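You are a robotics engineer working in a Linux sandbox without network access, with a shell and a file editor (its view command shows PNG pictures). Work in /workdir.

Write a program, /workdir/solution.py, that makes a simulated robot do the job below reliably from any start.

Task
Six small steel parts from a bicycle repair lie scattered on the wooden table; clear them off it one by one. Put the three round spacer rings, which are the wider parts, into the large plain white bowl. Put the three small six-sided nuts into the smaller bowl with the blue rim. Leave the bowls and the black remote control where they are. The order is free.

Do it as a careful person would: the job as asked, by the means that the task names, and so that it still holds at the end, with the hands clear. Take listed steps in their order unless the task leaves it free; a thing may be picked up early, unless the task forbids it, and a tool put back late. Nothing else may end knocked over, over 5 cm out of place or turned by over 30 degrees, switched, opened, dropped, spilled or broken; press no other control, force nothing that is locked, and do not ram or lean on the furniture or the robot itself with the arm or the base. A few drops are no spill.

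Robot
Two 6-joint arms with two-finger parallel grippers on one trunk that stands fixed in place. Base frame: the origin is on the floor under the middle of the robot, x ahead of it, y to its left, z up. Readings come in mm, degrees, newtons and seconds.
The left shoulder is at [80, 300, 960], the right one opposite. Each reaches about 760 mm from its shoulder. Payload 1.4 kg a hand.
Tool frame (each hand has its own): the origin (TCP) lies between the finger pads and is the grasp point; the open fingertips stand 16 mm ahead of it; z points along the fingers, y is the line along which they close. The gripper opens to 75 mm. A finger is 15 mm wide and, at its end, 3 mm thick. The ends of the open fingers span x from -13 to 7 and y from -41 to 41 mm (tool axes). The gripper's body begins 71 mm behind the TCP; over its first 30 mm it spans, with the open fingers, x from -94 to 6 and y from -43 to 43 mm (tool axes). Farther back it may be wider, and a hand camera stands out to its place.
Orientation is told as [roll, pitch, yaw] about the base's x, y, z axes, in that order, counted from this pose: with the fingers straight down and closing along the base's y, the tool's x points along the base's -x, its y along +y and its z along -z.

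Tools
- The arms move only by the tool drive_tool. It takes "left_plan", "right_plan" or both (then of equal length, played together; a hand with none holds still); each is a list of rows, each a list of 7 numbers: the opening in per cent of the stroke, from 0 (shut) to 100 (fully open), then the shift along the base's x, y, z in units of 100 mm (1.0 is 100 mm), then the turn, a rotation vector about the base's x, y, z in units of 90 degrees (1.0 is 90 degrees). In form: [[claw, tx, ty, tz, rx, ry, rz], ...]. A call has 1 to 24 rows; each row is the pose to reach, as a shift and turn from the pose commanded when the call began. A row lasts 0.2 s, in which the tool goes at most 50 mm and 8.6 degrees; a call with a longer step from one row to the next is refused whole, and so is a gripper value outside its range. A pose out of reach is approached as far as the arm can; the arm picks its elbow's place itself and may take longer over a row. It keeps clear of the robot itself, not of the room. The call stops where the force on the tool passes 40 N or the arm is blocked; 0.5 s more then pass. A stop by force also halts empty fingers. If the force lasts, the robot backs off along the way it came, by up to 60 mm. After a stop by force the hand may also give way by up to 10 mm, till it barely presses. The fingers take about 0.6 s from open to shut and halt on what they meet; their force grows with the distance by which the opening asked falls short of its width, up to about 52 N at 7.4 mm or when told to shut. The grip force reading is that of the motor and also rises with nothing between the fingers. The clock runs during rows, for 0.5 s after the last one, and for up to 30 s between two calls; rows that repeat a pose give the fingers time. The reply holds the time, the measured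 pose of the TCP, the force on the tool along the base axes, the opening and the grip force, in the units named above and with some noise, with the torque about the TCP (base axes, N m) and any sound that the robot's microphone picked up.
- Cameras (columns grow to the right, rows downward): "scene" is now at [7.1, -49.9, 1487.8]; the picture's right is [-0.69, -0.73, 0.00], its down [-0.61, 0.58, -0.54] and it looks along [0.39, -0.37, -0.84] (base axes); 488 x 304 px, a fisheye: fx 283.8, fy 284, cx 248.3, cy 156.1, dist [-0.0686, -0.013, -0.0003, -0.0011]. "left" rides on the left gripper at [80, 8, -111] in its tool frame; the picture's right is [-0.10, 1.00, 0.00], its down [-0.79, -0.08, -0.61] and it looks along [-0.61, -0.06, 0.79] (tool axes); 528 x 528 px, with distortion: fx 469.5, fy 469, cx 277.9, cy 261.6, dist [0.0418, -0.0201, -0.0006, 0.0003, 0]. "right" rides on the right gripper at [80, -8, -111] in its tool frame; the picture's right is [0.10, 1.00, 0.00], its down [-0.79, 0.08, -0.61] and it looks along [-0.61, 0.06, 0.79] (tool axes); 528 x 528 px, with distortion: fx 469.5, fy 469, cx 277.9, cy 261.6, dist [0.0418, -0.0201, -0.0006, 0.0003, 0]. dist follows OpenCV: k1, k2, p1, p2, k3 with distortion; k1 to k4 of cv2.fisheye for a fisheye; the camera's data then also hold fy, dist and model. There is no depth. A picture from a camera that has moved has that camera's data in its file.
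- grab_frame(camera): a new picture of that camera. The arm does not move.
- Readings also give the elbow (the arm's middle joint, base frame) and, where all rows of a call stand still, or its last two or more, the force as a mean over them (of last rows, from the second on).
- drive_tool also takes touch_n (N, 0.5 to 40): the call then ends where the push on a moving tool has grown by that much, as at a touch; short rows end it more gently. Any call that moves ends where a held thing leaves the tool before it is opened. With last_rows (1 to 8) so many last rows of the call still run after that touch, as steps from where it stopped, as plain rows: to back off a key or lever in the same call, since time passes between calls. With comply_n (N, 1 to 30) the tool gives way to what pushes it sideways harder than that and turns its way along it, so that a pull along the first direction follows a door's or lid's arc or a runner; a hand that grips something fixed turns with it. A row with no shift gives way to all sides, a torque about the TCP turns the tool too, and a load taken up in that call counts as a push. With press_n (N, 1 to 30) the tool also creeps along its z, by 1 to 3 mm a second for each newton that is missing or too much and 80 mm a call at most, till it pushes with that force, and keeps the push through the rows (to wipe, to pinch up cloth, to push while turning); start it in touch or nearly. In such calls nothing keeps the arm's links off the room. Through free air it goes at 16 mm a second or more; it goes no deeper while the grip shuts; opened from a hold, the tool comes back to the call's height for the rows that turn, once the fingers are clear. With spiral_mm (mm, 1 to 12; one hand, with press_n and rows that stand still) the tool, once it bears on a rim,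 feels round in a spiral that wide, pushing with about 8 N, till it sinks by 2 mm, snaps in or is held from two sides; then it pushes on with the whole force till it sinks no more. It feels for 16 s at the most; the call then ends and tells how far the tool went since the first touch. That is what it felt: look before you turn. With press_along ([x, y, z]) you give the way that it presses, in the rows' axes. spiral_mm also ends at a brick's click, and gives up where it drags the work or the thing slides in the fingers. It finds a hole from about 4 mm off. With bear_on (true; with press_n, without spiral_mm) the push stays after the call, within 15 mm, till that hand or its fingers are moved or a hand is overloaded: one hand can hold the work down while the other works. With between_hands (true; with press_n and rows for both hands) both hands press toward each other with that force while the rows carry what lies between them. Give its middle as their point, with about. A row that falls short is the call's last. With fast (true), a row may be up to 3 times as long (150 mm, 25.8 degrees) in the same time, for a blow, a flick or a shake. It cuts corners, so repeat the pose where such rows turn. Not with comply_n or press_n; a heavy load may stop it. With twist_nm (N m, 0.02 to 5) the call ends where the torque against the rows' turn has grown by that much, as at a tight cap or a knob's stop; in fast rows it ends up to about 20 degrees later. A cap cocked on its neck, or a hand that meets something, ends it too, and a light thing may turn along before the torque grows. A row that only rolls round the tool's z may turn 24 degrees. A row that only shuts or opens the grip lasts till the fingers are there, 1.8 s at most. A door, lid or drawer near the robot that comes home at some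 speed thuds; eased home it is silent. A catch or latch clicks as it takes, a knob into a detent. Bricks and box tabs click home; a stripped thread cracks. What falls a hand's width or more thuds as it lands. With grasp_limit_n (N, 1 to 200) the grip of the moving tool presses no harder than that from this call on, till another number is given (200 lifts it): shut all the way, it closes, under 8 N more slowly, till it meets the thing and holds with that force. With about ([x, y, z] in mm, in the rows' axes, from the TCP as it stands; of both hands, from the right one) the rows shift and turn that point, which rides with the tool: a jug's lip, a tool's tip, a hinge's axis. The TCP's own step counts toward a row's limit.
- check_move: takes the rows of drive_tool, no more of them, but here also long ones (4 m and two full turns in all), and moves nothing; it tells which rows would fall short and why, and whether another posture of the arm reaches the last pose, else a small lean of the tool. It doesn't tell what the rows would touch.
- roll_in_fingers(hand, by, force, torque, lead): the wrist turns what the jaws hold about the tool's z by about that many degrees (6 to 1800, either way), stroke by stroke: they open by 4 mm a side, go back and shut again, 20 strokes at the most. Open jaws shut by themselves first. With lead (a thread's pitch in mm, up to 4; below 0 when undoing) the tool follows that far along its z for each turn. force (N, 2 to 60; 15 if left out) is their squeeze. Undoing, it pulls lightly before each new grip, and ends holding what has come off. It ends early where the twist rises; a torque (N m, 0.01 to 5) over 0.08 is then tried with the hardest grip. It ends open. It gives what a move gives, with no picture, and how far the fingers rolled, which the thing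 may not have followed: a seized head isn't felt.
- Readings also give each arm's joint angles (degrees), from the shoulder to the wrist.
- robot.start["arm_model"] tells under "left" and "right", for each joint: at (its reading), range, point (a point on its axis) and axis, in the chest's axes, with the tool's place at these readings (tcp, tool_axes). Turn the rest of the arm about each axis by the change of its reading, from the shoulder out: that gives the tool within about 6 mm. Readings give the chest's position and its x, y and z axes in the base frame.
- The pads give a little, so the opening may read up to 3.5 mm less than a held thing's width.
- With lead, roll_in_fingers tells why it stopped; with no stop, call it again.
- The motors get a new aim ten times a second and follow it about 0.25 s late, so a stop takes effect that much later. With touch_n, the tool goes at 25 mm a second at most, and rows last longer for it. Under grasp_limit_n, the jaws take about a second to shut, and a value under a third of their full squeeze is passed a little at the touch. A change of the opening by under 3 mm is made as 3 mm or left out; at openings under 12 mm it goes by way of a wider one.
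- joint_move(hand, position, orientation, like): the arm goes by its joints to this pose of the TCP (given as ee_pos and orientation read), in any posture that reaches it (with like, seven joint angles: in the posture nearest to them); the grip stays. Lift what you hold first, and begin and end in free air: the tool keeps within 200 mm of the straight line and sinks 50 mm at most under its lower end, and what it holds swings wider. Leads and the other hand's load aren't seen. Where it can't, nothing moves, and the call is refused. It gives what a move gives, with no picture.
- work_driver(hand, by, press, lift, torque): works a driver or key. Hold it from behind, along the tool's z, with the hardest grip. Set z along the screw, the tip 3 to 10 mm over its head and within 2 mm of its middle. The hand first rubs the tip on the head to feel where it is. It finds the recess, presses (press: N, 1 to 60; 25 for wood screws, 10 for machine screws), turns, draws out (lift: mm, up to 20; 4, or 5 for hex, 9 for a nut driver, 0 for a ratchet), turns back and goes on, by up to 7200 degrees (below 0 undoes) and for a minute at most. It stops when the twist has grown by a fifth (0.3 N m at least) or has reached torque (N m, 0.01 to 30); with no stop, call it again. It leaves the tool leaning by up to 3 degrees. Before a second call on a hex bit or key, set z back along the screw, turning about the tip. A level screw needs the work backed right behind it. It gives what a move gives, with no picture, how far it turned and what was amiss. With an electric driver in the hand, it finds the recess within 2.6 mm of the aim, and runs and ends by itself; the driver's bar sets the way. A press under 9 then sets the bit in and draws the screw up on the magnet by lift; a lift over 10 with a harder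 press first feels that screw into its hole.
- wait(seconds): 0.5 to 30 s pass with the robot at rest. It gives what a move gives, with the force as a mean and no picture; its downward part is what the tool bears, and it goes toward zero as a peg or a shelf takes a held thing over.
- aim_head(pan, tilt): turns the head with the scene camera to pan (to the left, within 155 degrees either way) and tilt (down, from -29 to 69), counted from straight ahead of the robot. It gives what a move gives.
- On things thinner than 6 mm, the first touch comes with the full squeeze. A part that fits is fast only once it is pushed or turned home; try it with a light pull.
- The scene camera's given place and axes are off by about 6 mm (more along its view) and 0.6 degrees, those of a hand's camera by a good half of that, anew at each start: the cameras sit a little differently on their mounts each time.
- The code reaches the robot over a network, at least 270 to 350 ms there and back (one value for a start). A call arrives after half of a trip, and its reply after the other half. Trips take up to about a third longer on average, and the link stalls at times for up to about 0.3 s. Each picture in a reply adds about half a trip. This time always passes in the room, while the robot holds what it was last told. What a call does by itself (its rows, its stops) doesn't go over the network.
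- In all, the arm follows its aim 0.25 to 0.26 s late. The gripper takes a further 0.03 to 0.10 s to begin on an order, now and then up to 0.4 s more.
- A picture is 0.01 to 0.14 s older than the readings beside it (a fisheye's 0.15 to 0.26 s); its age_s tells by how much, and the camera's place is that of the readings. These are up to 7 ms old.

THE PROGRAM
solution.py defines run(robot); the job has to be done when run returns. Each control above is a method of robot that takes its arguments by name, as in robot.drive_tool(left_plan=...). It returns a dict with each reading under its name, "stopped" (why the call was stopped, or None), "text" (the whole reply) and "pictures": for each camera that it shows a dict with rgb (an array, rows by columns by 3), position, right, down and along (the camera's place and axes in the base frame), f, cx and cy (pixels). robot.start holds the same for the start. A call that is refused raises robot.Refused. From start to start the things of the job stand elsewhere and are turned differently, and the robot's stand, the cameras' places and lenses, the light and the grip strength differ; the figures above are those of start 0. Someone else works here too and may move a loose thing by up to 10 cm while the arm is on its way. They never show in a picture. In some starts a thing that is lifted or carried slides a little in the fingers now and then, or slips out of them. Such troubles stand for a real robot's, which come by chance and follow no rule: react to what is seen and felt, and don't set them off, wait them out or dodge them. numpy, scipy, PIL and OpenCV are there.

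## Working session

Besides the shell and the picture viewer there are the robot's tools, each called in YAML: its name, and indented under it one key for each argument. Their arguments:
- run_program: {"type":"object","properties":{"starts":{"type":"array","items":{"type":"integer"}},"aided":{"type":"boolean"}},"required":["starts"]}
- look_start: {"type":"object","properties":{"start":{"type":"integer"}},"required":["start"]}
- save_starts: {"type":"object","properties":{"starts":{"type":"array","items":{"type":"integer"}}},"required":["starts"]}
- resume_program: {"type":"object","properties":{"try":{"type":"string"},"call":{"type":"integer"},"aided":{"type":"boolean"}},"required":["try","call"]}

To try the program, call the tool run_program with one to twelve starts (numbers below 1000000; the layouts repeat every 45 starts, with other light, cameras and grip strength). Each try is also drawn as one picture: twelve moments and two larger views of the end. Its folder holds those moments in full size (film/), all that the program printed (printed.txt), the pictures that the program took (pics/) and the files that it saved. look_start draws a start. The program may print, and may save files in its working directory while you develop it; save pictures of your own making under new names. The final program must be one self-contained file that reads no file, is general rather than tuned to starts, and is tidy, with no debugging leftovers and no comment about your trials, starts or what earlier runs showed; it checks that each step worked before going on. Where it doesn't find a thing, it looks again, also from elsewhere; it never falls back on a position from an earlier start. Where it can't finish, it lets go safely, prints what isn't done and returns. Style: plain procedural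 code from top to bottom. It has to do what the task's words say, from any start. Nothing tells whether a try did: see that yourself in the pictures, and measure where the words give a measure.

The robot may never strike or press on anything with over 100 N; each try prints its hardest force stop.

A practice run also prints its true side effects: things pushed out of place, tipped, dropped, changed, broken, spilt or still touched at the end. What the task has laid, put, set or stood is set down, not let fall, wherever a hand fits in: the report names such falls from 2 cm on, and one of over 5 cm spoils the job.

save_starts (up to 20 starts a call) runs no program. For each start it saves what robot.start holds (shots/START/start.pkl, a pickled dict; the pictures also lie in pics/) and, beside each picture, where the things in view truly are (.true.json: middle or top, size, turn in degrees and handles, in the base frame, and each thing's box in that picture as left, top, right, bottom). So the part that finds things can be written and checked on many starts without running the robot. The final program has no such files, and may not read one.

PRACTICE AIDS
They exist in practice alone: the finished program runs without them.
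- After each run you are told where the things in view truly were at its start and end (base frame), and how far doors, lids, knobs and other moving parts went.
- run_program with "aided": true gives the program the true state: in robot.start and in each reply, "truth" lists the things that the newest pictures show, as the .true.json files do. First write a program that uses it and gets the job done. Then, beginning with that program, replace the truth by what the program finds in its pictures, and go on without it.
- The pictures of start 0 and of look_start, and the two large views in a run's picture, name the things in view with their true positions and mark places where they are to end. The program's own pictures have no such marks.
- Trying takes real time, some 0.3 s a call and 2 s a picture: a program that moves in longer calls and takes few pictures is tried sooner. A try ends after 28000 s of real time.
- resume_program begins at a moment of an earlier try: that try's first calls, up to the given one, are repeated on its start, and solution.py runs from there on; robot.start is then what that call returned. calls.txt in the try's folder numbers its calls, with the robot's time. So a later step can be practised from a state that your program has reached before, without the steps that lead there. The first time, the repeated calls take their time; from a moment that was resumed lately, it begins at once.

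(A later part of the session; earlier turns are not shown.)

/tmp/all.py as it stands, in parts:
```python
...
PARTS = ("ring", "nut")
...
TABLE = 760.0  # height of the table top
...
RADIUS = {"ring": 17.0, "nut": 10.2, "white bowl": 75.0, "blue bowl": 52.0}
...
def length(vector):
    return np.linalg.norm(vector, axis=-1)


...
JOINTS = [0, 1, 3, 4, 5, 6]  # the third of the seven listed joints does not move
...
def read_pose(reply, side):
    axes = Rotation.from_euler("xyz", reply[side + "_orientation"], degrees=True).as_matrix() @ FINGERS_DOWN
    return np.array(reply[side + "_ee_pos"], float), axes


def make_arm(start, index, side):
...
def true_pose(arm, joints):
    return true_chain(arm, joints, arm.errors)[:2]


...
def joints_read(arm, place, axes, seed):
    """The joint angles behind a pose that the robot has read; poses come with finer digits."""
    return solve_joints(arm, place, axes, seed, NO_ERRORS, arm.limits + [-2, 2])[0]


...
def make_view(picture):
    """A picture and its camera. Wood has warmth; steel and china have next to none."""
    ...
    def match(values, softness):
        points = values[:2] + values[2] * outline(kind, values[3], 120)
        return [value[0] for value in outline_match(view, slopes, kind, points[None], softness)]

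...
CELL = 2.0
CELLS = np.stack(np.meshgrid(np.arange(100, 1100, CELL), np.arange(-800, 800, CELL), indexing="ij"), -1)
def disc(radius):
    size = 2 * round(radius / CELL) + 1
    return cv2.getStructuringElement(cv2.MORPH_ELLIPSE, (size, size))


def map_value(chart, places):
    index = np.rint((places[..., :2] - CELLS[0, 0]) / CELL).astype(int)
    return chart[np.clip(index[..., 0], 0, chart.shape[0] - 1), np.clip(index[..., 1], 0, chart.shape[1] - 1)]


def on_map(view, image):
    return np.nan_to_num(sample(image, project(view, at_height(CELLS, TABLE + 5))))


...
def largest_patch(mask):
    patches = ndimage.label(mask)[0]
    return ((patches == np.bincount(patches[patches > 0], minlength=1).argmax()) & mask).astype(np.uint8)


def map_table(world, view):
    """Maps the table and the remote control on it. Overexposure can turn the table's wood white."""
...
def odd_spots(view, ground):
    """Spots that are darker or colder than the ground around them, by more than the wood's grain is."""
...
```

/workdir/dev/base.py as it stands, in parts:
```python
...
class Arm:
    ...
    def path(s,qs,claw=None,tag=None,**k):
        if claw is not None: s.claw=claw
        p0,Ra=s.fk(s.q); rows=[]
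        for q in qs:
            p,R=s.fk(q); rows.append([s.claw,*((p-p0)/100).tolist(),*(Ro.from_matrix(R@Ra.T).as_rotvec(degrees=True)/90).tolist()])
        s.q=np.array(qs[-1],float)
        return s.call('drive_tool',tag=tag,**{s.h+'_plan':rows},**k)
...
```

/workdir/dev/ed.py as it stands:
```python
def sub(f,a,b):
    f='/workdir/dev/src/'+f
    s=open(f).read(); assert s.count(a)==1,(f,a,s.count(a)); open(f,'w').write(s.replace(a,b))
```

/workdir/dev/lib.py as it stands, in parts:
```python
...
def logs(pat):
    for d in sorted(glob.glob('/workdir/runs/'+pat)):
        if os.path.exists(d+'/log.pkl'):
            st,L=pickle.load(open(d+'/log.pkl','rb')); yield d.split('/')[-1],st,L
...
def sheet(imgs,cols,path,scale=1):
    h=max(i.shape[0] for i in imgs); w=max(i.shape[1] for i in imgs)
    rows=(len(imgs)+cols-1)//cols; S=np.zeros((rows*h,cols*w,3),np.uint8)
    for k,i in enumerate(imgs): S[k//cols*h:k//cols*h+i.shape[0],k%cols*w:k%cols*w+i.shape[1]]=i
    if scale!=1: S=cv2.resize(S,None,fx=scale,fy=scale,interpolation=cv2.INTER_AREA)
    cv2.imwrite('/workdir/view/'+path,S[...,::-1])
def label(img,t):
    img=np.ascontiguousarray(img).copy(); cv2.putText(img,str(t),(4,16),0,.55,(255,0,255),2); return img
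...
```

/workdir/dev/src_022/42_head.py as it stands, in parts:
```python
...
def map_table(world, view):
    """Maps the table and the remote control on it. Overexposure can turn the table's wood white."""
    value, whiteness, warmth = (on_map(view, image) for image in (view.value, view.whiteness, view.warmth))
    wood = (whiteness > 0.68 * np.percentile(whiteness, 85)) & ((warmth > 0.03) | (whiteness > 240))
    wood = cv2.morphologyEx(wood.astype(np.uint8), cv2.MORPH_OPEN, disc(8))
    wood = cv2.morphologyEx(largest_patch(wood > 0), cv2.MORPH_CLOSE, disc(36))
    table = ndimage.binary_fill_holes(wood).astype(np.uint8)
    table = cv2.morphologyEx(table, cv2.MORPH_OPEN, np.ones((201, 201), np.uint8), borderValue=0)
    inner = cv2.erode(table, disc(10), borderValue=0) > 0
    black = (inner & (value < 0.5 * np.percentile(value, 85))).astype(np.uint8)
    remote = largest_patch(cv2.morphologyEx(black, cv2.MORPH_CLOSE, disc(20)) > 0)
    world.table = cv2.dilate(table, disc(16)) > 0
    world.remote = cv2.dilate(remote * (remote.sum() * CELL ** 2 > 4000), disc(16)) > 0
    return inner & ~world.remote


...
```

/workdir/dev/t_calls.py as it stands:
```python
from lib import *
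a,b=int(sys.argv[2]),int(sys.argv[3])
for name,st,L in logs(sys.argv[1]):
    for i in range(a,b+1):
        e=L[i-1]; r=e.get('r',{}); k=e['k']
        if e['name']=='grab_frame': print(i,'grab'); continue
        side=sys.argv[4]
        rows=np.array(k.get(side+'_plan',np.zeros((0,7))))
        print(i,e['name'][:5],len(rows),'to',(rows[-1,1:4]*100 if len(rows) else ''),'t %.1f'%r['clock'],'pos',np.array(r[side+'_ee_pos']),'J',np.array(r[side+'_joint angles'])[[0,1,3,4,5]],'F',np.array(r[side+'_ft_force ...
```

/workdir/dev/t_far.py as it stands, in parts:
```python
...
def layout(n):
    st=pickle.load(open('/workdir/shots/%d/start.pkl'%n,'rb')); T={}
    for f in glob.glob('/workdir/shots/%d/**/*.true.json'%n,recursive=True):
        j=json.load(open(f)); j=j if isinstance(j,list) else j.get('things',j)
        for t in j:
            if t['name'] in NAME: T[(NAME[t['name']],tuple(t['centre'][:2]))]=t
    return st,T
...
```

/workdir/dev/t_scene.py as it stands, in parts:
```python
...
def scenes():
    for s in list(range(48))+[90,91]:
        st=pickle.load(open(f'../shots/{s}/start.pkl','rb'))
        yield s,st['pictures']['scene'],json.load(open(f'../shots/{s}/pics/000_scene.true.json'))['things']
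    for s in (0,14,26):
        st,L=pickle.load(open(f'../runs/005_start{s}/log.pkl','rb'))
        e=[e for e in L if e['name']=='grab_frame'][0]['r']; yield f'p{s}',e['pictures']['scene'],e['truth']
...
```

View /workdir/view/show.png

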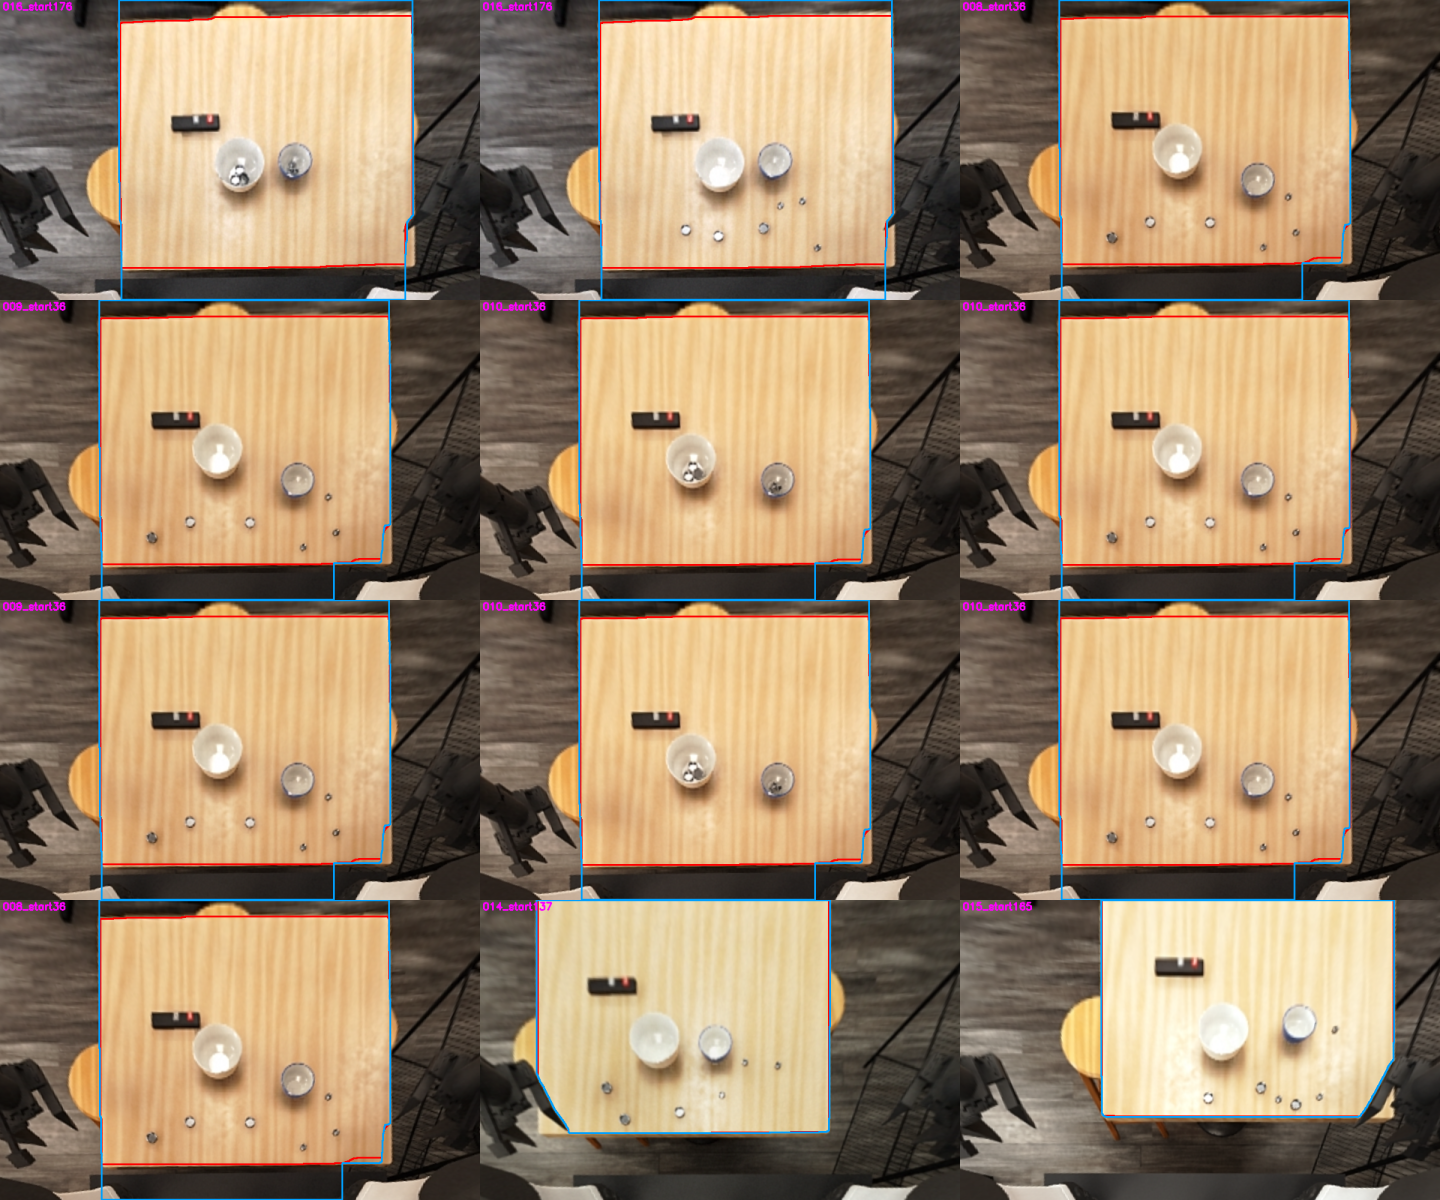

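```bash
cd /workdir/dev; export OMP_NUM_THREADS=1 OPENBLAS_NUM_THREADS=1
python3 - <<'E'
import sys; sys.path.insert(0,'/workdir/dev')
from ed import sub
sub('40_find.py','''    wood = cv2.morphologyEx(wood.astype(np.uint8), cv2.MORPH_OPEN, disc(8))
    wood = cv2.morphologyEx(largest_patch(wood > 0), cv2.MORPH_CLOSE, disc(36))
    table = ndimage.binary_fill_holes(wood).astype(np.uint8)
    table = cv2.morphologyEx(table, cv2.MORPH_OPEN, np.ones((201, 201), np.uint8), borderValue=0)
    inner = cv2.erode(table, disc(10), borderValue=0) > 0
''','''    wood = largest_patch(cv2.morphologyEx(wood.astype(np.uint8), cv2.MORPH_OPEN, disc(8)) > 0)
    # The top is a rectangle, though shadows notch its edges and stools stick out from under them.
    top = np.outer(*(ndimage.binary_fill_holes(count > 0.6 * count.max()) for count in (wood.sum(1), wood.sum(0))))
    in_sight = np.zeros_like(wood)
    if (wood & top).any():
        cv2.fillConvexPoly(in_sight, cv2.convexHull(cv2.findNonZero(wood & top)), 1)
    inner = cv2.erode(in_sight, disc(10), borderValue=0) > 0
''')
sub('40_find.py','world.table = cv2.dilate(table, disc(16)) > 0','world.table = cv2.dilate(top.astype(np.uint8), disc(16)) > 0')
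E
cat > t_map3.py <<'E'
from lib import *
from t_far import layout
cache=pickle.load(open('cache/scenes.pkl','rb'))
out=[]
def draw(name,p):
    v=make_view(p); w=Record(); g=map_table(w,v)
    img=np.stack([on_map(v,p['rgb'][...,k]) for k in range(3)],-1).astype(np.uint8).copy()
    for m,col in ((g,(0,0,255)),(w.table,(0,255,0)),(w.remote,(255,0,0))):
        cv2.drawContours(img,cv2.findContours(m.astype(np.uint8),cv2.RETR_LIST,cv2.CHAIN_APPROX_NONE)[0],-1,col,2)
    for s in odd_spots(v,g): cv2.circle(img,tuple(((s-CELLS[0,0])/CELL).astype(int)[::-1].tolist()),12,(255,0,255),2)
    return label(img[::-1,::-1].copy(),name)
if __name__=='__main__':
  for name,i,p in cache:
    v=make_view(p); w=Record(); g=map_table(w,v); pts=CELLS[w.table]; spots=np.array(odd_spots(v,g)).reshape(-1,2)
    n=int(name.split('start')[1])%45; T=layout(n)[1]
    missed=sum(1 for (k,pl) in T if k in PARTS and (not len(spots) or length(spots-pl).min()>30)) if i<10 else 0
    extra=sum(1 for s in spots if min(length(s-np.array(pl))-RADIUS.get(k,0) for (k,pl) in T)>45)
    off=sum(1 for (k,pl) in T if k!='remote' and not map_value(g,np.array(pl)))
    out.append((pts[:,0].min(),pts[:,0].max(),np.ptp(pts[:,1]),w.remote.sum()*4,len(spots),missed,extra,off))
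  A=np.array(out); print('x0 x1 width remote spots missed extra off'); print(np.percentile(A,[0,5,50,95,100],axis=0)); print(A[:,5:].sum(0))
  pick=list(dict.fromkeys([A[:,2].argmin(),A[:,2].argmax(),A[:,3].argmin(),A[:,3].argmax(),*np.argsort(-A[:,5])[:3],*np.argsort(-A[:,6])[:3],*[k for k,c in enumerate(cache) if c[0]=='025_start469']]))
  for k in pick: print(cache[k][:2],A[k])
  sheet([draw(cache[k][0],cache[k][2]) for k in pick],3,'show.png',0.6)
E
timeout 560 python3 t_map3.py
```

```text
x0 x1 width remote spots missed extra off
[[  190.   1056.    976.      0.      3.      0.      0.      0. ]
 [  214.8  1072.8   984.  14377.6     3.      0.      0.      0. ]
 [  404.   1098.   1002.  15564.      8.      0.      0.      0. ]
 [  528.   1098.   1025.2 16641.6    10.6     1.      4.      0. ]
 [  530.   1098.   1036.  16960.     19.      3.      9.      3. ]]
[ 16. 120.   7.]
('016_start183', 3) [  430.  1098.   976. 14332.     8.     0.     0.     0.]
('016_start195', 3) [  420.  1098.  1036. 16712.     9.     2.     0.     0.]
('022_start205', 4) [ 526. 1098. 1020.    0.   10.    0.    4.    0.]
('013_start25', 186) [  530.  1098.  1022. 16960.     4.     0.     1.     0.]
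('008_start22', 4) [  324.  1098.  1014. 16436.    10.     3.     4.     0.]
('021_start195', 4) [  422.  1098.  1036. 16372.     8.     3.     0.     0.]
('012_start22', 4) [  324.  1098.  1012. 16384.     9.     2.     4.     0.]
('008_start6', 3) [  228.  1098.  1002. 15156.    19.     0.     9.     0.]
('012_start6', 204) [  228.  1098.  1002. 14680.    14.     0.     9.     0.]
('012_start6', 3) [  228.  1098.  1002. 14552.    19.     0.     9.     0.]
('025_start469', 4) [  422.  1098.   988. 15708.     7.     1.     0.     1.]
('025_start469', 315) [  422.  1098.   988. 15792.     3.     0.     0.     1.]Traceback (most recent call last):
  File "<stdin>", line 3, in <module>
  File "/workdir/dev/ed.py", line 3, in sub
    s=open(f).read(); assert s.count(a)==1,(f,a,s.count(a)); open(f,'w').write(s.replace(a,b))
                             ^^^^^^^^^^^^^
AssertionError: ('/workdir/dev/src/40_find.py', '    wood = cv2.morphologyEx(wood.astype(np.uint8), cv2.MORPH_OPEN, disc(8))\n    wood = cv2.morphologyEx(largest_patch(wood > 0), cv2.MORPH_CLOSE, disc(36))\n    table = ndimage.binary_fill_holes(wood).astype(np.uint8)\n    table = cv2.morphologyEx(table, cv2.MORPH_OPEN, np.ones((201, 201), np.uint8), borderValue=0)\n    inner = cv2.erode(table, disc(10), borderValue=0) > 0\n', 0)
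```

View /workdir/view/show.png

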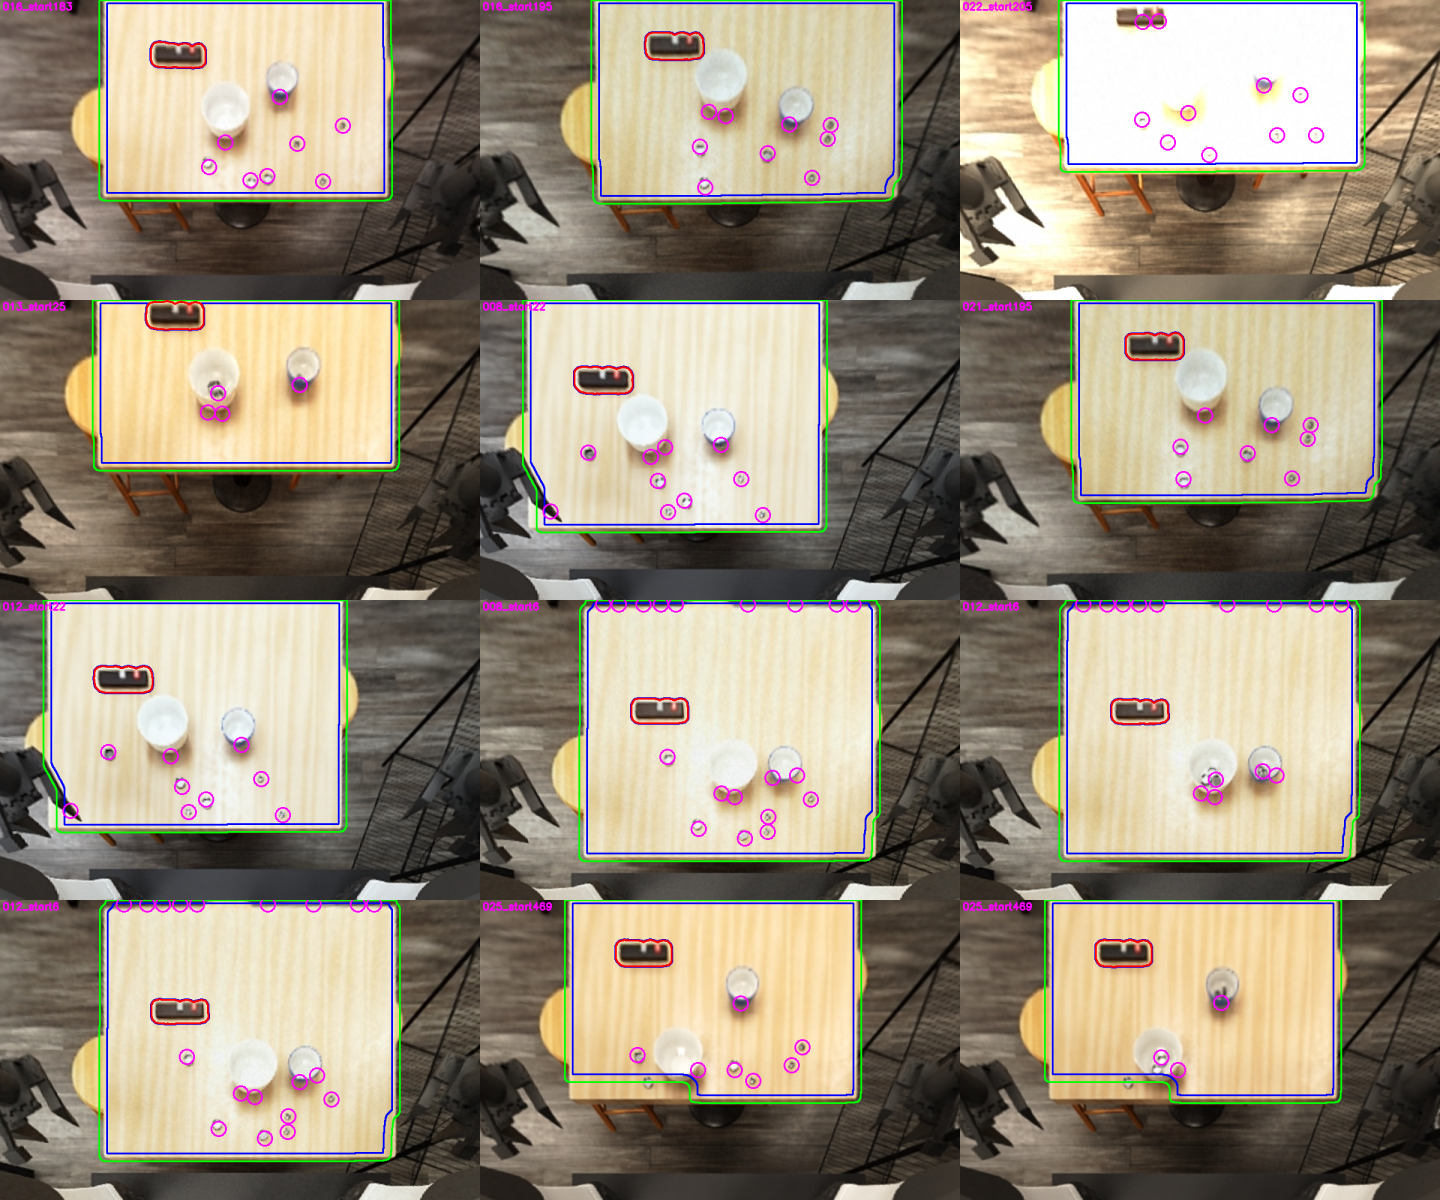

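```bash
cd /workdir/dev; grep -n -A16 "^def map_table" src/40_find.py | cat -A | cut -c1-150; diff src_022/40_find.py src/40_find.py; ls -la src
```

```text
total 80
drwxr-xr-x 2 agent agent  4096 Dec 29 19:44 .
drwxr-xr-x 8 agent agent  4096 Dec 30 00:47 ..
-rw-r--r-- 1 agent agent  1327 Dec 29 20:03 10_head.py
-rw-r--r-- 1 agent agent  1011 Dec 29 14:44 20_geom.py
-rw-r--r-- 1 agent agent  5548 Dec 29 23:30 25_arm.py
-rw-r--r-- 1 agent agent  2493 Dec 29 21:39 30_cam.py
-rw-r--r-- 1 agent agent  8066 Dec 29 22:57 40_find.py
-rw-r--r-- 1 agent agent  2559 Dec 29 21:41 42_head.py
-rw-r--r-- 1 agent agent  7940 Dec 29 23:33 45_calib.py
-rw-r--r-- 1 agent agent  4651 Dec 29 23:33 50_move.py
-rw-r--r-- 1 agent agent  8256 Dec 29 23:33 60_plan.py
-rw-r--r-- 1 agent agent 11560 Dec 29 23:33 70_job.py
```

```bash
cd /workdir/dev; export OMP_NUM_THREADS=1 OPENBLAS_NUM_THREADS=1
python3 - <<'E'
import sys; sys.path.insert(0,'/workdir/dev')
from ed import sub
sub('42_head.py','''    wood = cv2.morphologyEx(wood.astype(np.uint8), cv2.MORPH_OPEN, disc(8))
    wood = cv2.morphologyEx(largest_patch(wood > 0), cv2.MORPH_CLOSE, disc(36))
    table = ndimage.binary_fill_holes(wood).astype(np.uint8)
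    table = cv2.morphologyEx(table, cv2.MORPH_OPEN, np.ones((201, 201), np.uint8), borderValue=0)
    inner = cv2.erode(table, disc(10), borderValue=0) > 0
''','''    wood = largest_patch(cv2.morphologyEx(wood.astype(np.uint8), cv2.MORPH_OPEN, disc(8)) > 0)
    # The top is a rectangle, though shadows notch its edges and stools stick out from under them.
    top = np.outer(*(ndimage.binary_fill_holes(count > 0.6 * count.max()) for count in (wood.sum(1), wood.sum(0))))
    in_sight = np.zeros_like(wood)
    if (wood & top).any():
        cv2.fillConvexPoly(in_sight, cv2.convexHull(cv2.findNonZero(wood & top)), 1)
    inner = cv2.erode(in_sight, disc(10), borderValue=0) > 0
''')
sub('42_head.py','world.table = cv2.dilate(table, disc(16)) > 0','world.table = cv2.dilate(top.astype(np.uint8), disc(16)) > 0')
E
timeout 560 python3 t_map3.py
```

```text
x0 x1 width remote spots missed extra off
[[  192.   1054.    976.      0.      3.      0.      0.      0. ]
 [  214.8  1074.    984.  14377.6     3.      0.      0.      0. ]
 [  404.   1098.   1004.  15564.      8.      0.      0.      0. ]
 [  528.   1098.   1024.  16641.6    10.      0.      2.      0. ]
 [  528.   1098.   1038.  16960.     11.      3.      4.      0. ]]
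[13. 77.  0.]
('016_start183', 3) [  428.  1098.   976. 14332.     8.     0.     0.     0.]
('016_start195', 3) [  422.  1098.  1038. 16712.     9.     3.     0.     0.]
('022_start205', 4) [ 528. 1098. 1024.    0.   10.    0.    4.    0.]
('013_start25', 186) [  528.  1098.  1024. 16960.     4.     0.     1.     0.]
('008_start22', 4) [  324.  1098.  1012. 16436.    10.     3.     4.     0.]
('021_start195', 4) [  424.  1098.  1038. 16372.     8.     3.     0.     0.]
('012_start22', 4) [  322.  1098.  1012. 16384.     9.     2.     4.     0.]
('021_start205', 4) [  528.  1098.  1024. 11312.    10.     0.     4.     0.]
('025_start469', 4) [  422.  1098.   992. 15708.     9.     0.     0.     0.]
('025_start469', 315) [  422.  1098.   992. 15792.     5.     0.     0.     0.]
```

View /workdir/view/show.png

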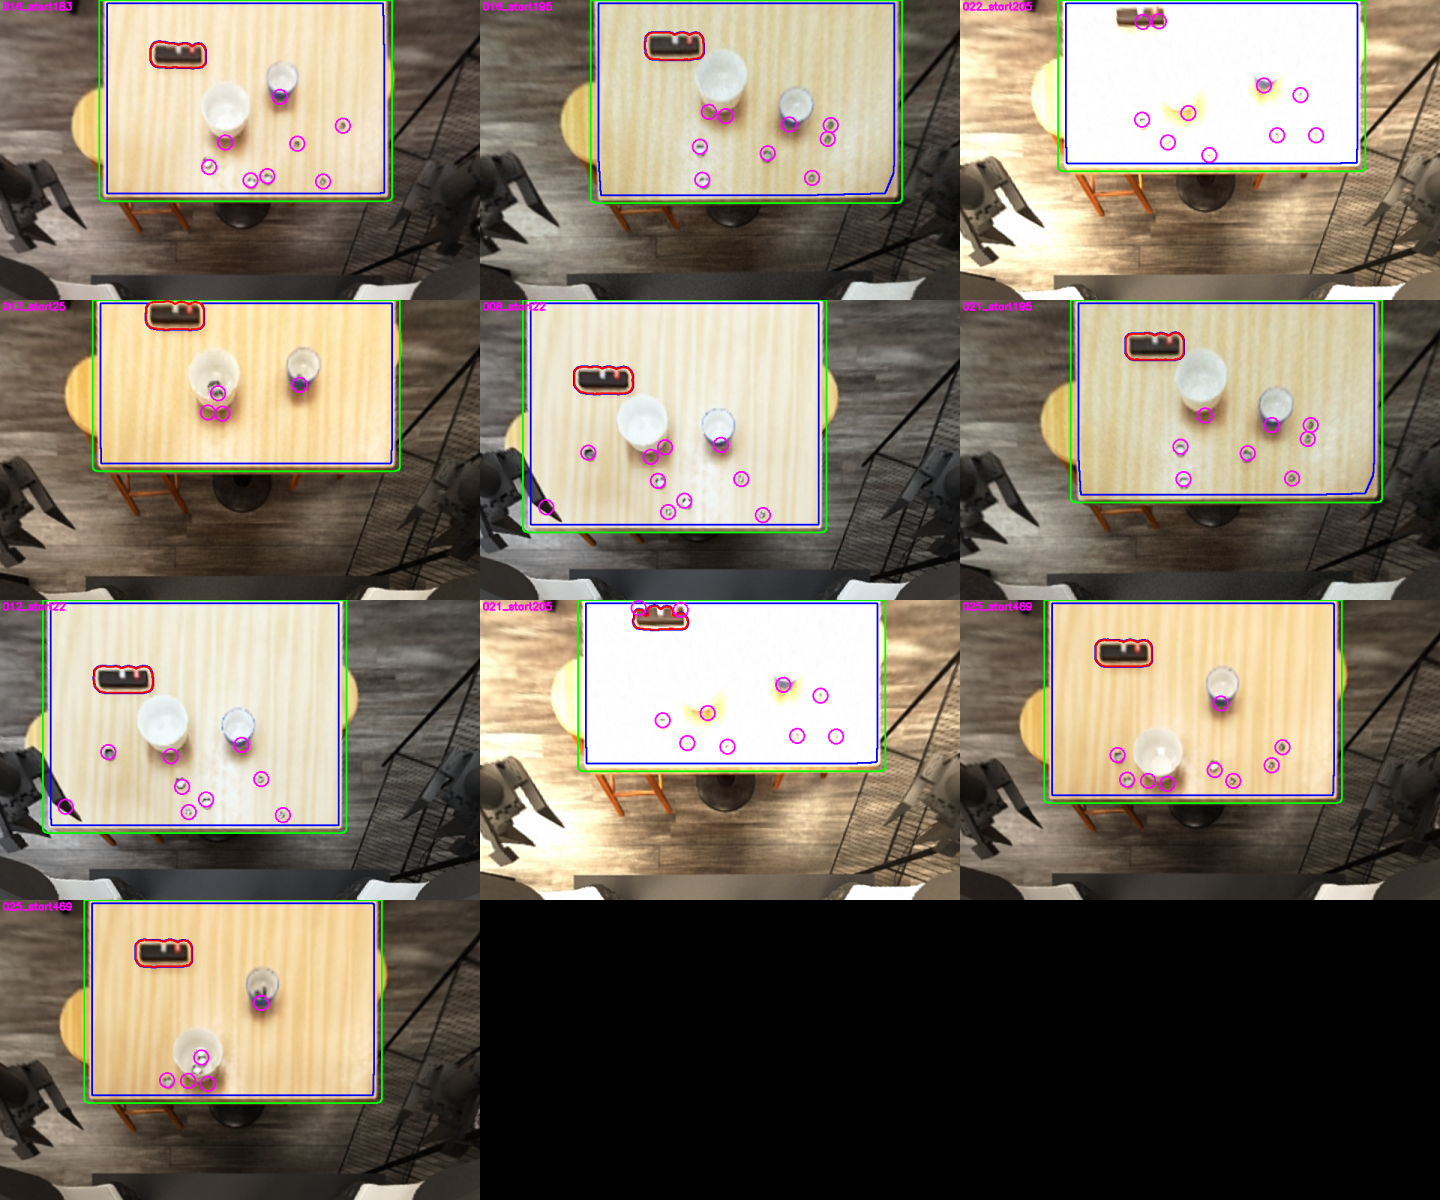

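```bash
cd /workdir/dev; export OMP_NUM_THREADS=1 OPENBLAS_NUM_THREADS=1; cat >> lib.py <<'E'
def take_readings(arm, reply):
    arm.joints = joints_read(arm, *read_pose(reply, arm.side), np.array(reply[arm.side + "_joint angles"])[JOINTS])
    arm.width = reply[arm.side + "_width"]
E
python3 t_rel.py 50 "025_*"; python3 t_calls.py 025_start468 57 72 left;  python3 t_calls.py 025_start468 103 119 left
```

```text
elbow 28 468 OK over 47.1 tilt 72: 45/8 7/1 w7/1 7/1 w7/1 7/2 w7/2 7/1 w7/1 O9/2
elbow 28 520 OK over 53.7 tilt 68: 5/1 w5/1 2/1 w2/1 O2/2
elbow 28 468 OK over 46.4 tilt 70: 7/1 w1/1 O1/1
elbow 28 520 OK over 45.2 tilt 68: 45/8 45/8 8/2 w8/2 -2/0 w-3/1 O-2/1
elbow 28 475 OK over 44.7 tilt 72: 8/2 w8/2 8/1 w8/1 8/2 w8/2 9/2 w9/2 O9/2
elbow 28 465 OK over 48.9 tilt 64: 7/1 w7/2 0/1 w0/1 O4/2
elbow 29 520 OK over 46.3 tilt 68: 8/1 w8/1 4/1 w-0/0 O-0/0
elbow 29 469 OK over 42.8 tilt 66: 10/2 w8/2 -2/1 w-2/2 O-2/1
elbow 29 469 OK over 43.4 tilt 66: 1/2 w1/2 O7/2
elbow 30 520 OK over 47.7 tilt 72: 9/2 w9/2 9/2 w9/2 9/1 w9/2 9/1 w9/1 O8/1
elbow 30 520 OK over 54.7 tilt 68: 5/2 w5/2 1/1 w1/1 O1/1
elbow 30 462 OK over 43.7 tilt 56: 7/1 w8/1 -3/1 w-3/1 -3/1 w-3/1 -3/1 w-3/1 O-1/1
elbow 30 462 OK over 44.8 tilt 64: 7/2 w7/2 3/1 w3/1 2/2 w2/2 O3/4
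elbow 30 462 OK over 43.4 tilt 66: 5/1 w5/1 2/0 w2/0 O2/0
elbow 31 475 OK over 54.7 tilt 68: 5/3 w6/3 4/1 w4/1 1/0 w1/0 O-1/0
elbow 31 475 OK over 46.8 tilt 68: 8/2 w8/2 -5/1 w-4/1 -4/1 w-4/1 0/1 w0/1 O0/1
elbow 31 468 OK over 50.0 tilt 72: 8/1 w9/1 8/3 w8/3 8/2 w9/2 9/2 w10/2 O11/2
elbow 31 475 OK over 55.1 tilt 68: 6/1 w6/1 3/1 w3/1 2/0 w1/1 O-0/0
elbow 31 475 OK over 54.7 tilt 68: 7/2 w7/2 1/1 w1/1 O1/1
elbow 31 453 OK over 45.4 tilt 72: 9/2 w9/2 7/2 w8/2 7/2 w7/2 7/1 w7/1 O8/2
elbow 32 465 OK over 49.8 tilt 62: 5/1 w5/1 3/2 w3/2 -2/3 w-2/2 O0/4
elbow 32 462 OK over 44.8 tilt 56: 8/3 w9/2 -4/1 w-4/1 -4/1 w-4/1 -4/1 w-4/1 O-3/2
elbow 32 475 OK over 45.9 tilt 68: 8/2 w8/2 -2/1 w-2/1 O-1/1
elbow 33 462 OK over 42.8 tilt 66: 6/1 w6/1 5/1 w4/1 -1/0 w-1/0 O-0/1
elbow 33 520 OK over 55.1 tilt 68: 6/2 w6/2 4/1 w4/1 0/0 w0/0 O0/0
elbow 33 453 OK over 47.4 tilt 68: 7/2 w7/2 4/1 w4/1 1/0 w1/0 O0/0
elbow 33 482 OK over 26.0 tilt 56: 5/1 w6/1 -2/1 w-2/1 O-3/1
elbow 33 453 OK over 46.5 tilt 72: 9/2 w9/2 9/2 w9/2 10/2 w9/2 10/1 w9/1 O11/0
elbow 34 465 OK over 47.6 tilt 62: 6/1 w7/1 3/1 w3/0 O2/1
elbow 35 462 OK over 42.1 tilt 66: 6/1 w6/1 4/1 w4/1 -0/0 w-0/0 O1/1
elbow 36 469 OK over 43.8 tilt 64: 6/2 w6/2 3/1 w3/1 -2/3 w-2/2 -1/2 w-1/2 O-1/1
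elbow 38 453 OK over 24.6 tilt 52: 3/1 w3/0 0/0 w0/0 O-0/1
elbow 39 482 OK over 29.0 tilt 52: 4/1 w4/1 1/0 w2/0 O2/1
elbow 39 468 FAILED over 50.0 tilt 72: 45/6 44/6 9/3 w9/3 11/2 w11/2 11/2 w11/2 11/3 w11/3 26/8
elbow 40 453 FAILED over 48.4 tilt 72: 12/3 w11/3 10/2 w11/2 10/2 w10/2 12/2 w12/2 27/9
elbow 41 482 OK over 34.3 tilt 48: 8/1 w8/1 1/0 w1/0 O-0/1
elbow 46 453 OK over 35.5 tilt 48: 7/1 w7/1 1/1 w1/1 O0/0
elbow 46 453 OK over 33.8 tilt 48: 8/0 w8/0 1/1 w0/1 O-0/1
elbow 47 468 OK over 34.0 tilt 44: 7/0 w7/0 -2/1 w-2/0 O-1/0
elbow 48 482 OK over 19.2 tilt 40: 7/1 w7/1 4/2 w3/1 O-2/1
elbow 48 468 OK over 31.9 tilt 44: 6/2 w5/2 1/0 w0/1 O1/0
elbow 48 465 OK over 23.5 tilt 32: 5/2 w5/1 4/2 w4/2 -4/1 w-4/1 -1/1 w-1/1 O1/0
elbow 50 468 OK over 27.6 tilt 48: 10/2 w10/2 1/0 w1/0 O1/0
57 drive 1 to [0. 0. 0.] t 95.7 pos [496.   61.2 777.9] J [28.8 61.3 57.2 50.7 89.6] F [-4.3  1.3  3.1] w 20.9 
58 drive 14 to [153.5  -4.9 153.1] t 101.3 pos [646.3  59.6 920. ] J [22.5 56.9 43.3 34.3 90.2] F [-6.1  2.1 -1. ] w 20.9 
59 wait 0 to  t 103.0 pos [646.4  59.8 920.1] J [22.5 56.9 43.3 34.2 90.2] F [-0.2 -0.6  0. ] w 20.9 
60 grab
61 drive 13 to [ 97.8 -45.9 -61.2] t 109.7 pos [744.2  16.6 861.8] J [22.8 75.8 40.  -9.3 90.7] F [ 1.3 -1.   0. ] w 20.9 
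62 drive 4 to [ 0.  -0.  -0.1] t 111.5 pos [744.   16.1 861.6] J [22.8 75.9 40.  -9.3 90.7] F [-4.9  2.   1.5] w 20.9 
63 drive 12 to [  5.2  -2.5 -41.7] t 114.8 pos [752.3  12.7 826.5] J [22.9 85.5 28.2 -7.3 90.8] F [-7.6  3.5  2.4] w 20.9 
64 wait 0 to  t 116.5 pos [752.3  12.7 826.6] J [22.9 85.5 28.2 -7.3 90.8] F [-7.3  2.4  2.7] w 20.9 
65 drive 6 to [-2.1  0.3 -7.9] t 118.6 pos [751.7  12.4 828.2] J [22.9 84.3 31.1 -9.5 90.8] F [ 5.8 -2.6  2.8] w 20.9 
66 wait 0 to  t 120.3 pos [751.7  12.4 828.1] J [22.9 84.3 31.1 -9.5 90.8] F [ 5.9 -2.1  3.6] w 20.9 
67 drive 8 to [-1.6  0.6 -9.2] t 123.0 pos [751.5  12.7 827.8] J [ 22.9  84.   31.9 -10.2  90.8] F [-4.5  1.5  6.8] w 20.9 
68 wait 0 to  t 124.8 pos [751.5  12.7 827.8] J [ 22.9  84.   31.8 -10.2  90.8] F [-5.3  3.3  5.8] w 20.9 
69 drive 8 to [-1.5  0.3 -8.9] t 127.3 pos [752.5  11.9 828.6] J [ 22.9  84.5  31.1 -10.4  90.9] F [-5.8  2.7  8.8] w 20.9 
70 wait 0 to  t 129.0 pos [752.5  11.9 828.6] J [ 22.9  84.5  31.1 -10.4  90.9] F [-5.8  3.   9. ] w 20.9 
71 drive 8 to [ 0.   1.3 67.7] t 131.7 pos [742.9  16.4 842.8] J [22.9 77.9 39.1 -9.5 90.9] F [16.2 -6.8 -5.3] w 20.9 
72 drive 22 to [-283.1  -15.9   -2.7] t 138.3 pos [463.9   2.2 858.6] J [36.7 55.6 49.7 61.6 90.2] F [-1.6  1.7 -0.7] w 20.9 
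103 drive 1 to [0. 0. 0.] t 200.8 pos [464.3   2.1 778.3] J [36.3 63.1 53.7 52.6 89.3] F [-8.4  5.4  2.4] w 20.9 
104 drive 14 to [187.6  58.1 155.6] t 206.6 pos [645.   61.3 923.6] J [22.3 56.1 44.2 34.  89.9] F [ 8.6 -4.5  1.8] w 20.9 
105 wait 0 to  t 208.2 pos [645.1  61.7 923.1] J [22.3 56.1 44.2 34.  89.9] F [ 2.3 -0.9  1.1] w 20.9 
106 grab
107 drive 14 to [ 97.5 -46.1 -61.2] t 215.0 pos [745.1  17.1 865.5] J [22.6 75.5 40.4 -9.9 90.2] F [ 7.6 -3.8 -0.7] w 20.9 
108 drive 4 to [ 0.  -0.  -0.1] t 216.8 pos [745.1  16.9 865.1] J [ 22.6  75.5  40.4 -10.   90.3] F [-0.4 -0.3  1.2] w 20.9 
109 drive 12 to [  5.3  -2.6 -41.6] t 220.1 pos [750.6  13.7 826.1] J [22.7 84.2 30.9 -8.5 90.3] F [-9.7  4.3  2.6] w 20.9 
110 wait 0 to  t 221.8 pos [750.6  13.7 826.3] J [22.7 84.2 30.9 -8.5 90.3] F [-8.6  2.9  2.3] w 20.9 
111 drive 6 to [-0.6 -0.6 -7.3] t 223.9 pos [752.5  12.6 826.2] J [22.7 85.6 28.  -7.2 90.3] F [-0.1  0.8  2.7] w 20.9 
112 wait 0 to  t 225.6 pos [752.5  12.6 826.2] J [22.7 85.7 28.  -7.2 90.3] F [0.1 0.7 3.6] w 20.9 
113 drive 6 to [-2.2  0.3 -7.2] t 227.7 pos [752.1  12.6 826.2] J [22.8 85.  29.6 -8.4 90.4] F [-6.8  3.4  6.3] w 20.9 
114 wait 0 to  t 229.4 pos [752.2  12.6 826.5] J [22.7 85.  29.6 -8.4 90.3] F [-1.7  0.6  3.8] w 20.9 
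115 drive 6 to [-1.9  0.3 -7.4] t 231.5 pos [751.6  12.6 827.2] J [22.8 84.3 31.3 -9.8 90.4] F [1.1 0.3 6.6] w 20.9 
116 wait 0 to  t 233.3 pos [751.6  12.6 827.3] J [22.8 84.3 31.3 -9.8 90.4] F [ 1.  -0.3  7.9] w 20.9 
117 drive 1 to [0. 0. 0.] t 235.1 pos [752.   13.3 828.6] J [22.7 84.1 31.2 -9.5 90.4] F [-5.3  3.4  0.7] w 29.8 
118 drive 8 to [-0.6  2.6 63.4] t 237.7 pos [744.7  16.1 849.4] J [ 22.8  77.5  39.3 -10.2  90.4] F [ 5.7 -2.4 -2.1] w 29.8 
119 drive 4 to [-2.1  1.4 54.7] t 243.3 pos [741.2  17.7 895.2] J [22.7 71.7 40.  -4.7 90.4] F [10.2 -4.8 -2.9] w 74.5 
```

```bash
cd /workdir/dev; export OMP_NUM_THREADS=1 OPENBLAS_NUM_THREADS=1; cat > /tmp/t_st.py <<'E'
import sys; sys.path.insert(0,'/workdir/dev')
from lib import *
import re
rows=[]
for name,st,L in list(logs('025_*'))+list(logs('02[12]_*')):
    arms={s:make_arm(st,i,s) for i,s in enumerate(('right','left'))}
    for line in open('/workdir/runs/%s/notes.txt'%name):
        m=re.match(r'\s*(\d+) release (\w+) ([\d.]+) head (\S+) tilt (\d+) \[(.*)\]',line)
        if not m or int(m[5])<64: continue
        n=int(m[1]); goal=np.array(m[6].split(),float); j=n-1
        while 'state' not in L[j]: j-=1
        side=next(iter(L[j]['r']['pictures'])); a=arms[side]; a.errors=L[j]['state']['errors']
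        e=[e for e in L[j+1:n] if e['name']=='wait'][-1]
        take_readings(a,e['r']); p,ax=true_pose(a,a.joints)
        h=lambda x,z:(p+ax@[x,a.camera_place[1],z])[2]-TABLE
        rows.append((h(114,-146),name[-3:],int(m[5]),np.degrees(np.arccos(-ax[2,2])),p[2]-goal[2],h(97,-102),h(88,-104),e['r'][side+'_ft_force'][2]))
for r in sorted(rows)[:26]: print('back %.1f %s tilt %d/%.1f short %.1f old %.1f front %.1f Fz %.1f'%r)
E
python3 /tmp/t_st.py
```

```text
Traceback (most recent call last):
  File "/tmp/t_st.py", line 13, in <module>
    e=[e for e in L[j+1:n] if e['name']=='wait'][-1]
      ~~~~~~~~~~~~~~~~~~~~~~~~~~~~~~~~~~~~~~~~~~^^^^
IndexError: list index out of range
```

```bash
cd /workdir/dev; export OMP_NUM_THREADS=1 OPENBLAS_NUM_THREADS=1; sed -i "s/logs('02\[12\]_\*')/logs('022_*')/" /tmp/t_st.py; python3 /tmp/t_st.py
```

```text
back -7.8 453 tilt 72/73.3 short 7.0 old -4.2 front 5.0 Fz 6.6
back -7.5 475 tilt 72/73.8 short 8.8 old -3.5 front 5.7 Fz 5.6
back -6.7 453 tilt 72/73.5 short 9.3 old -2.9 front 6.3 Fz 6.9
back -6.1 453 tilt 72/74.1 short 11.6 old -1.8 front 7.4 Fz 8.4
back -5.7 520 tilt 72/73.5 short 8.6 old -1.9 front 7.3 Fz 6.2
back -5.4 468 tilt 72/73.6 short 9.5 old -1.5 front 7.7 Fz 7.9
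back -5.3 468 tilt 72/73.3 short 7.2 old -1.7 front 7.5 Fz 5.2
back -5.3 468 tilt 72/74.2 short 11.3 old -0.9 front 8.3 Fz 9.0
back -3.1 340 tilt 68/69.0 short -1.1 old -3.0 front 6.1 Fz -1.0
back -2.8 468 tilt 70/70.1 short 0.7 old -1.7 front 7.4 Fz 0.3
back -2.5 475 tilt 68/68.6 short -1.9 old -2.8 front 6.4 Fz -0.7
back -2.2 318 tilt 68/68.7 short -1.0 old -2.3 front 6.8 Fz 0.5
back -2.0 205 tilt 68/68.8 short -0.5 old -2.0 front 7.1 Fz 0.3
back -1.8 520 tilt 68/68.5 short -2.7 old -2.1 front 7.0 Fz -0.5
back -1.6 469 tilt 66/67.0 short -1.9 old -3.2 front 5.9 Fz -2.0
back -0.5 340 tilt 68/68.2 short -0.9 old -1.0 front 8.1 Fz 1.2
back 0.3 205 tilt 68/68.2 short -0.1 old -0.3 front 8.8 Fz 1.4
back 0.4 318 tilt 66/68.5 short 1.5 old 0.1 front 9.2 Fz -1.6
back 0.8 453 tilt 68/68.8 short 0.6 old 0.7 front 9.8 Fz 1.4
back 1.4 520 tilt 68/68.3 short -0.2 old 0.9 front 10.0 Fz 0.5
back 1.4 462 tilt 66/66.2 short -1.4 old -0.8 front 8.2 Fz 1.5
back 2.1 333 tilt 68/68.5 short -2.0 old 1.8 front 10.9 Fz 0.8
back 2.2 333 tilt 68/68.3 short -0.8 old 1.7 front 10.8 Fz 0.7
back 2.5 205 tilt 68/68.2 short 0.4 old 1.9 front 11.0 Fz 0.5
back 2.6 475 tilt 68/68.1 short 0.2 old 1.9 front 11.0 Fz -0.7
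back 2.8 340 tilt 68/68.5 short 1.9 old 2.6 front 11.7 Fz 2.2
```

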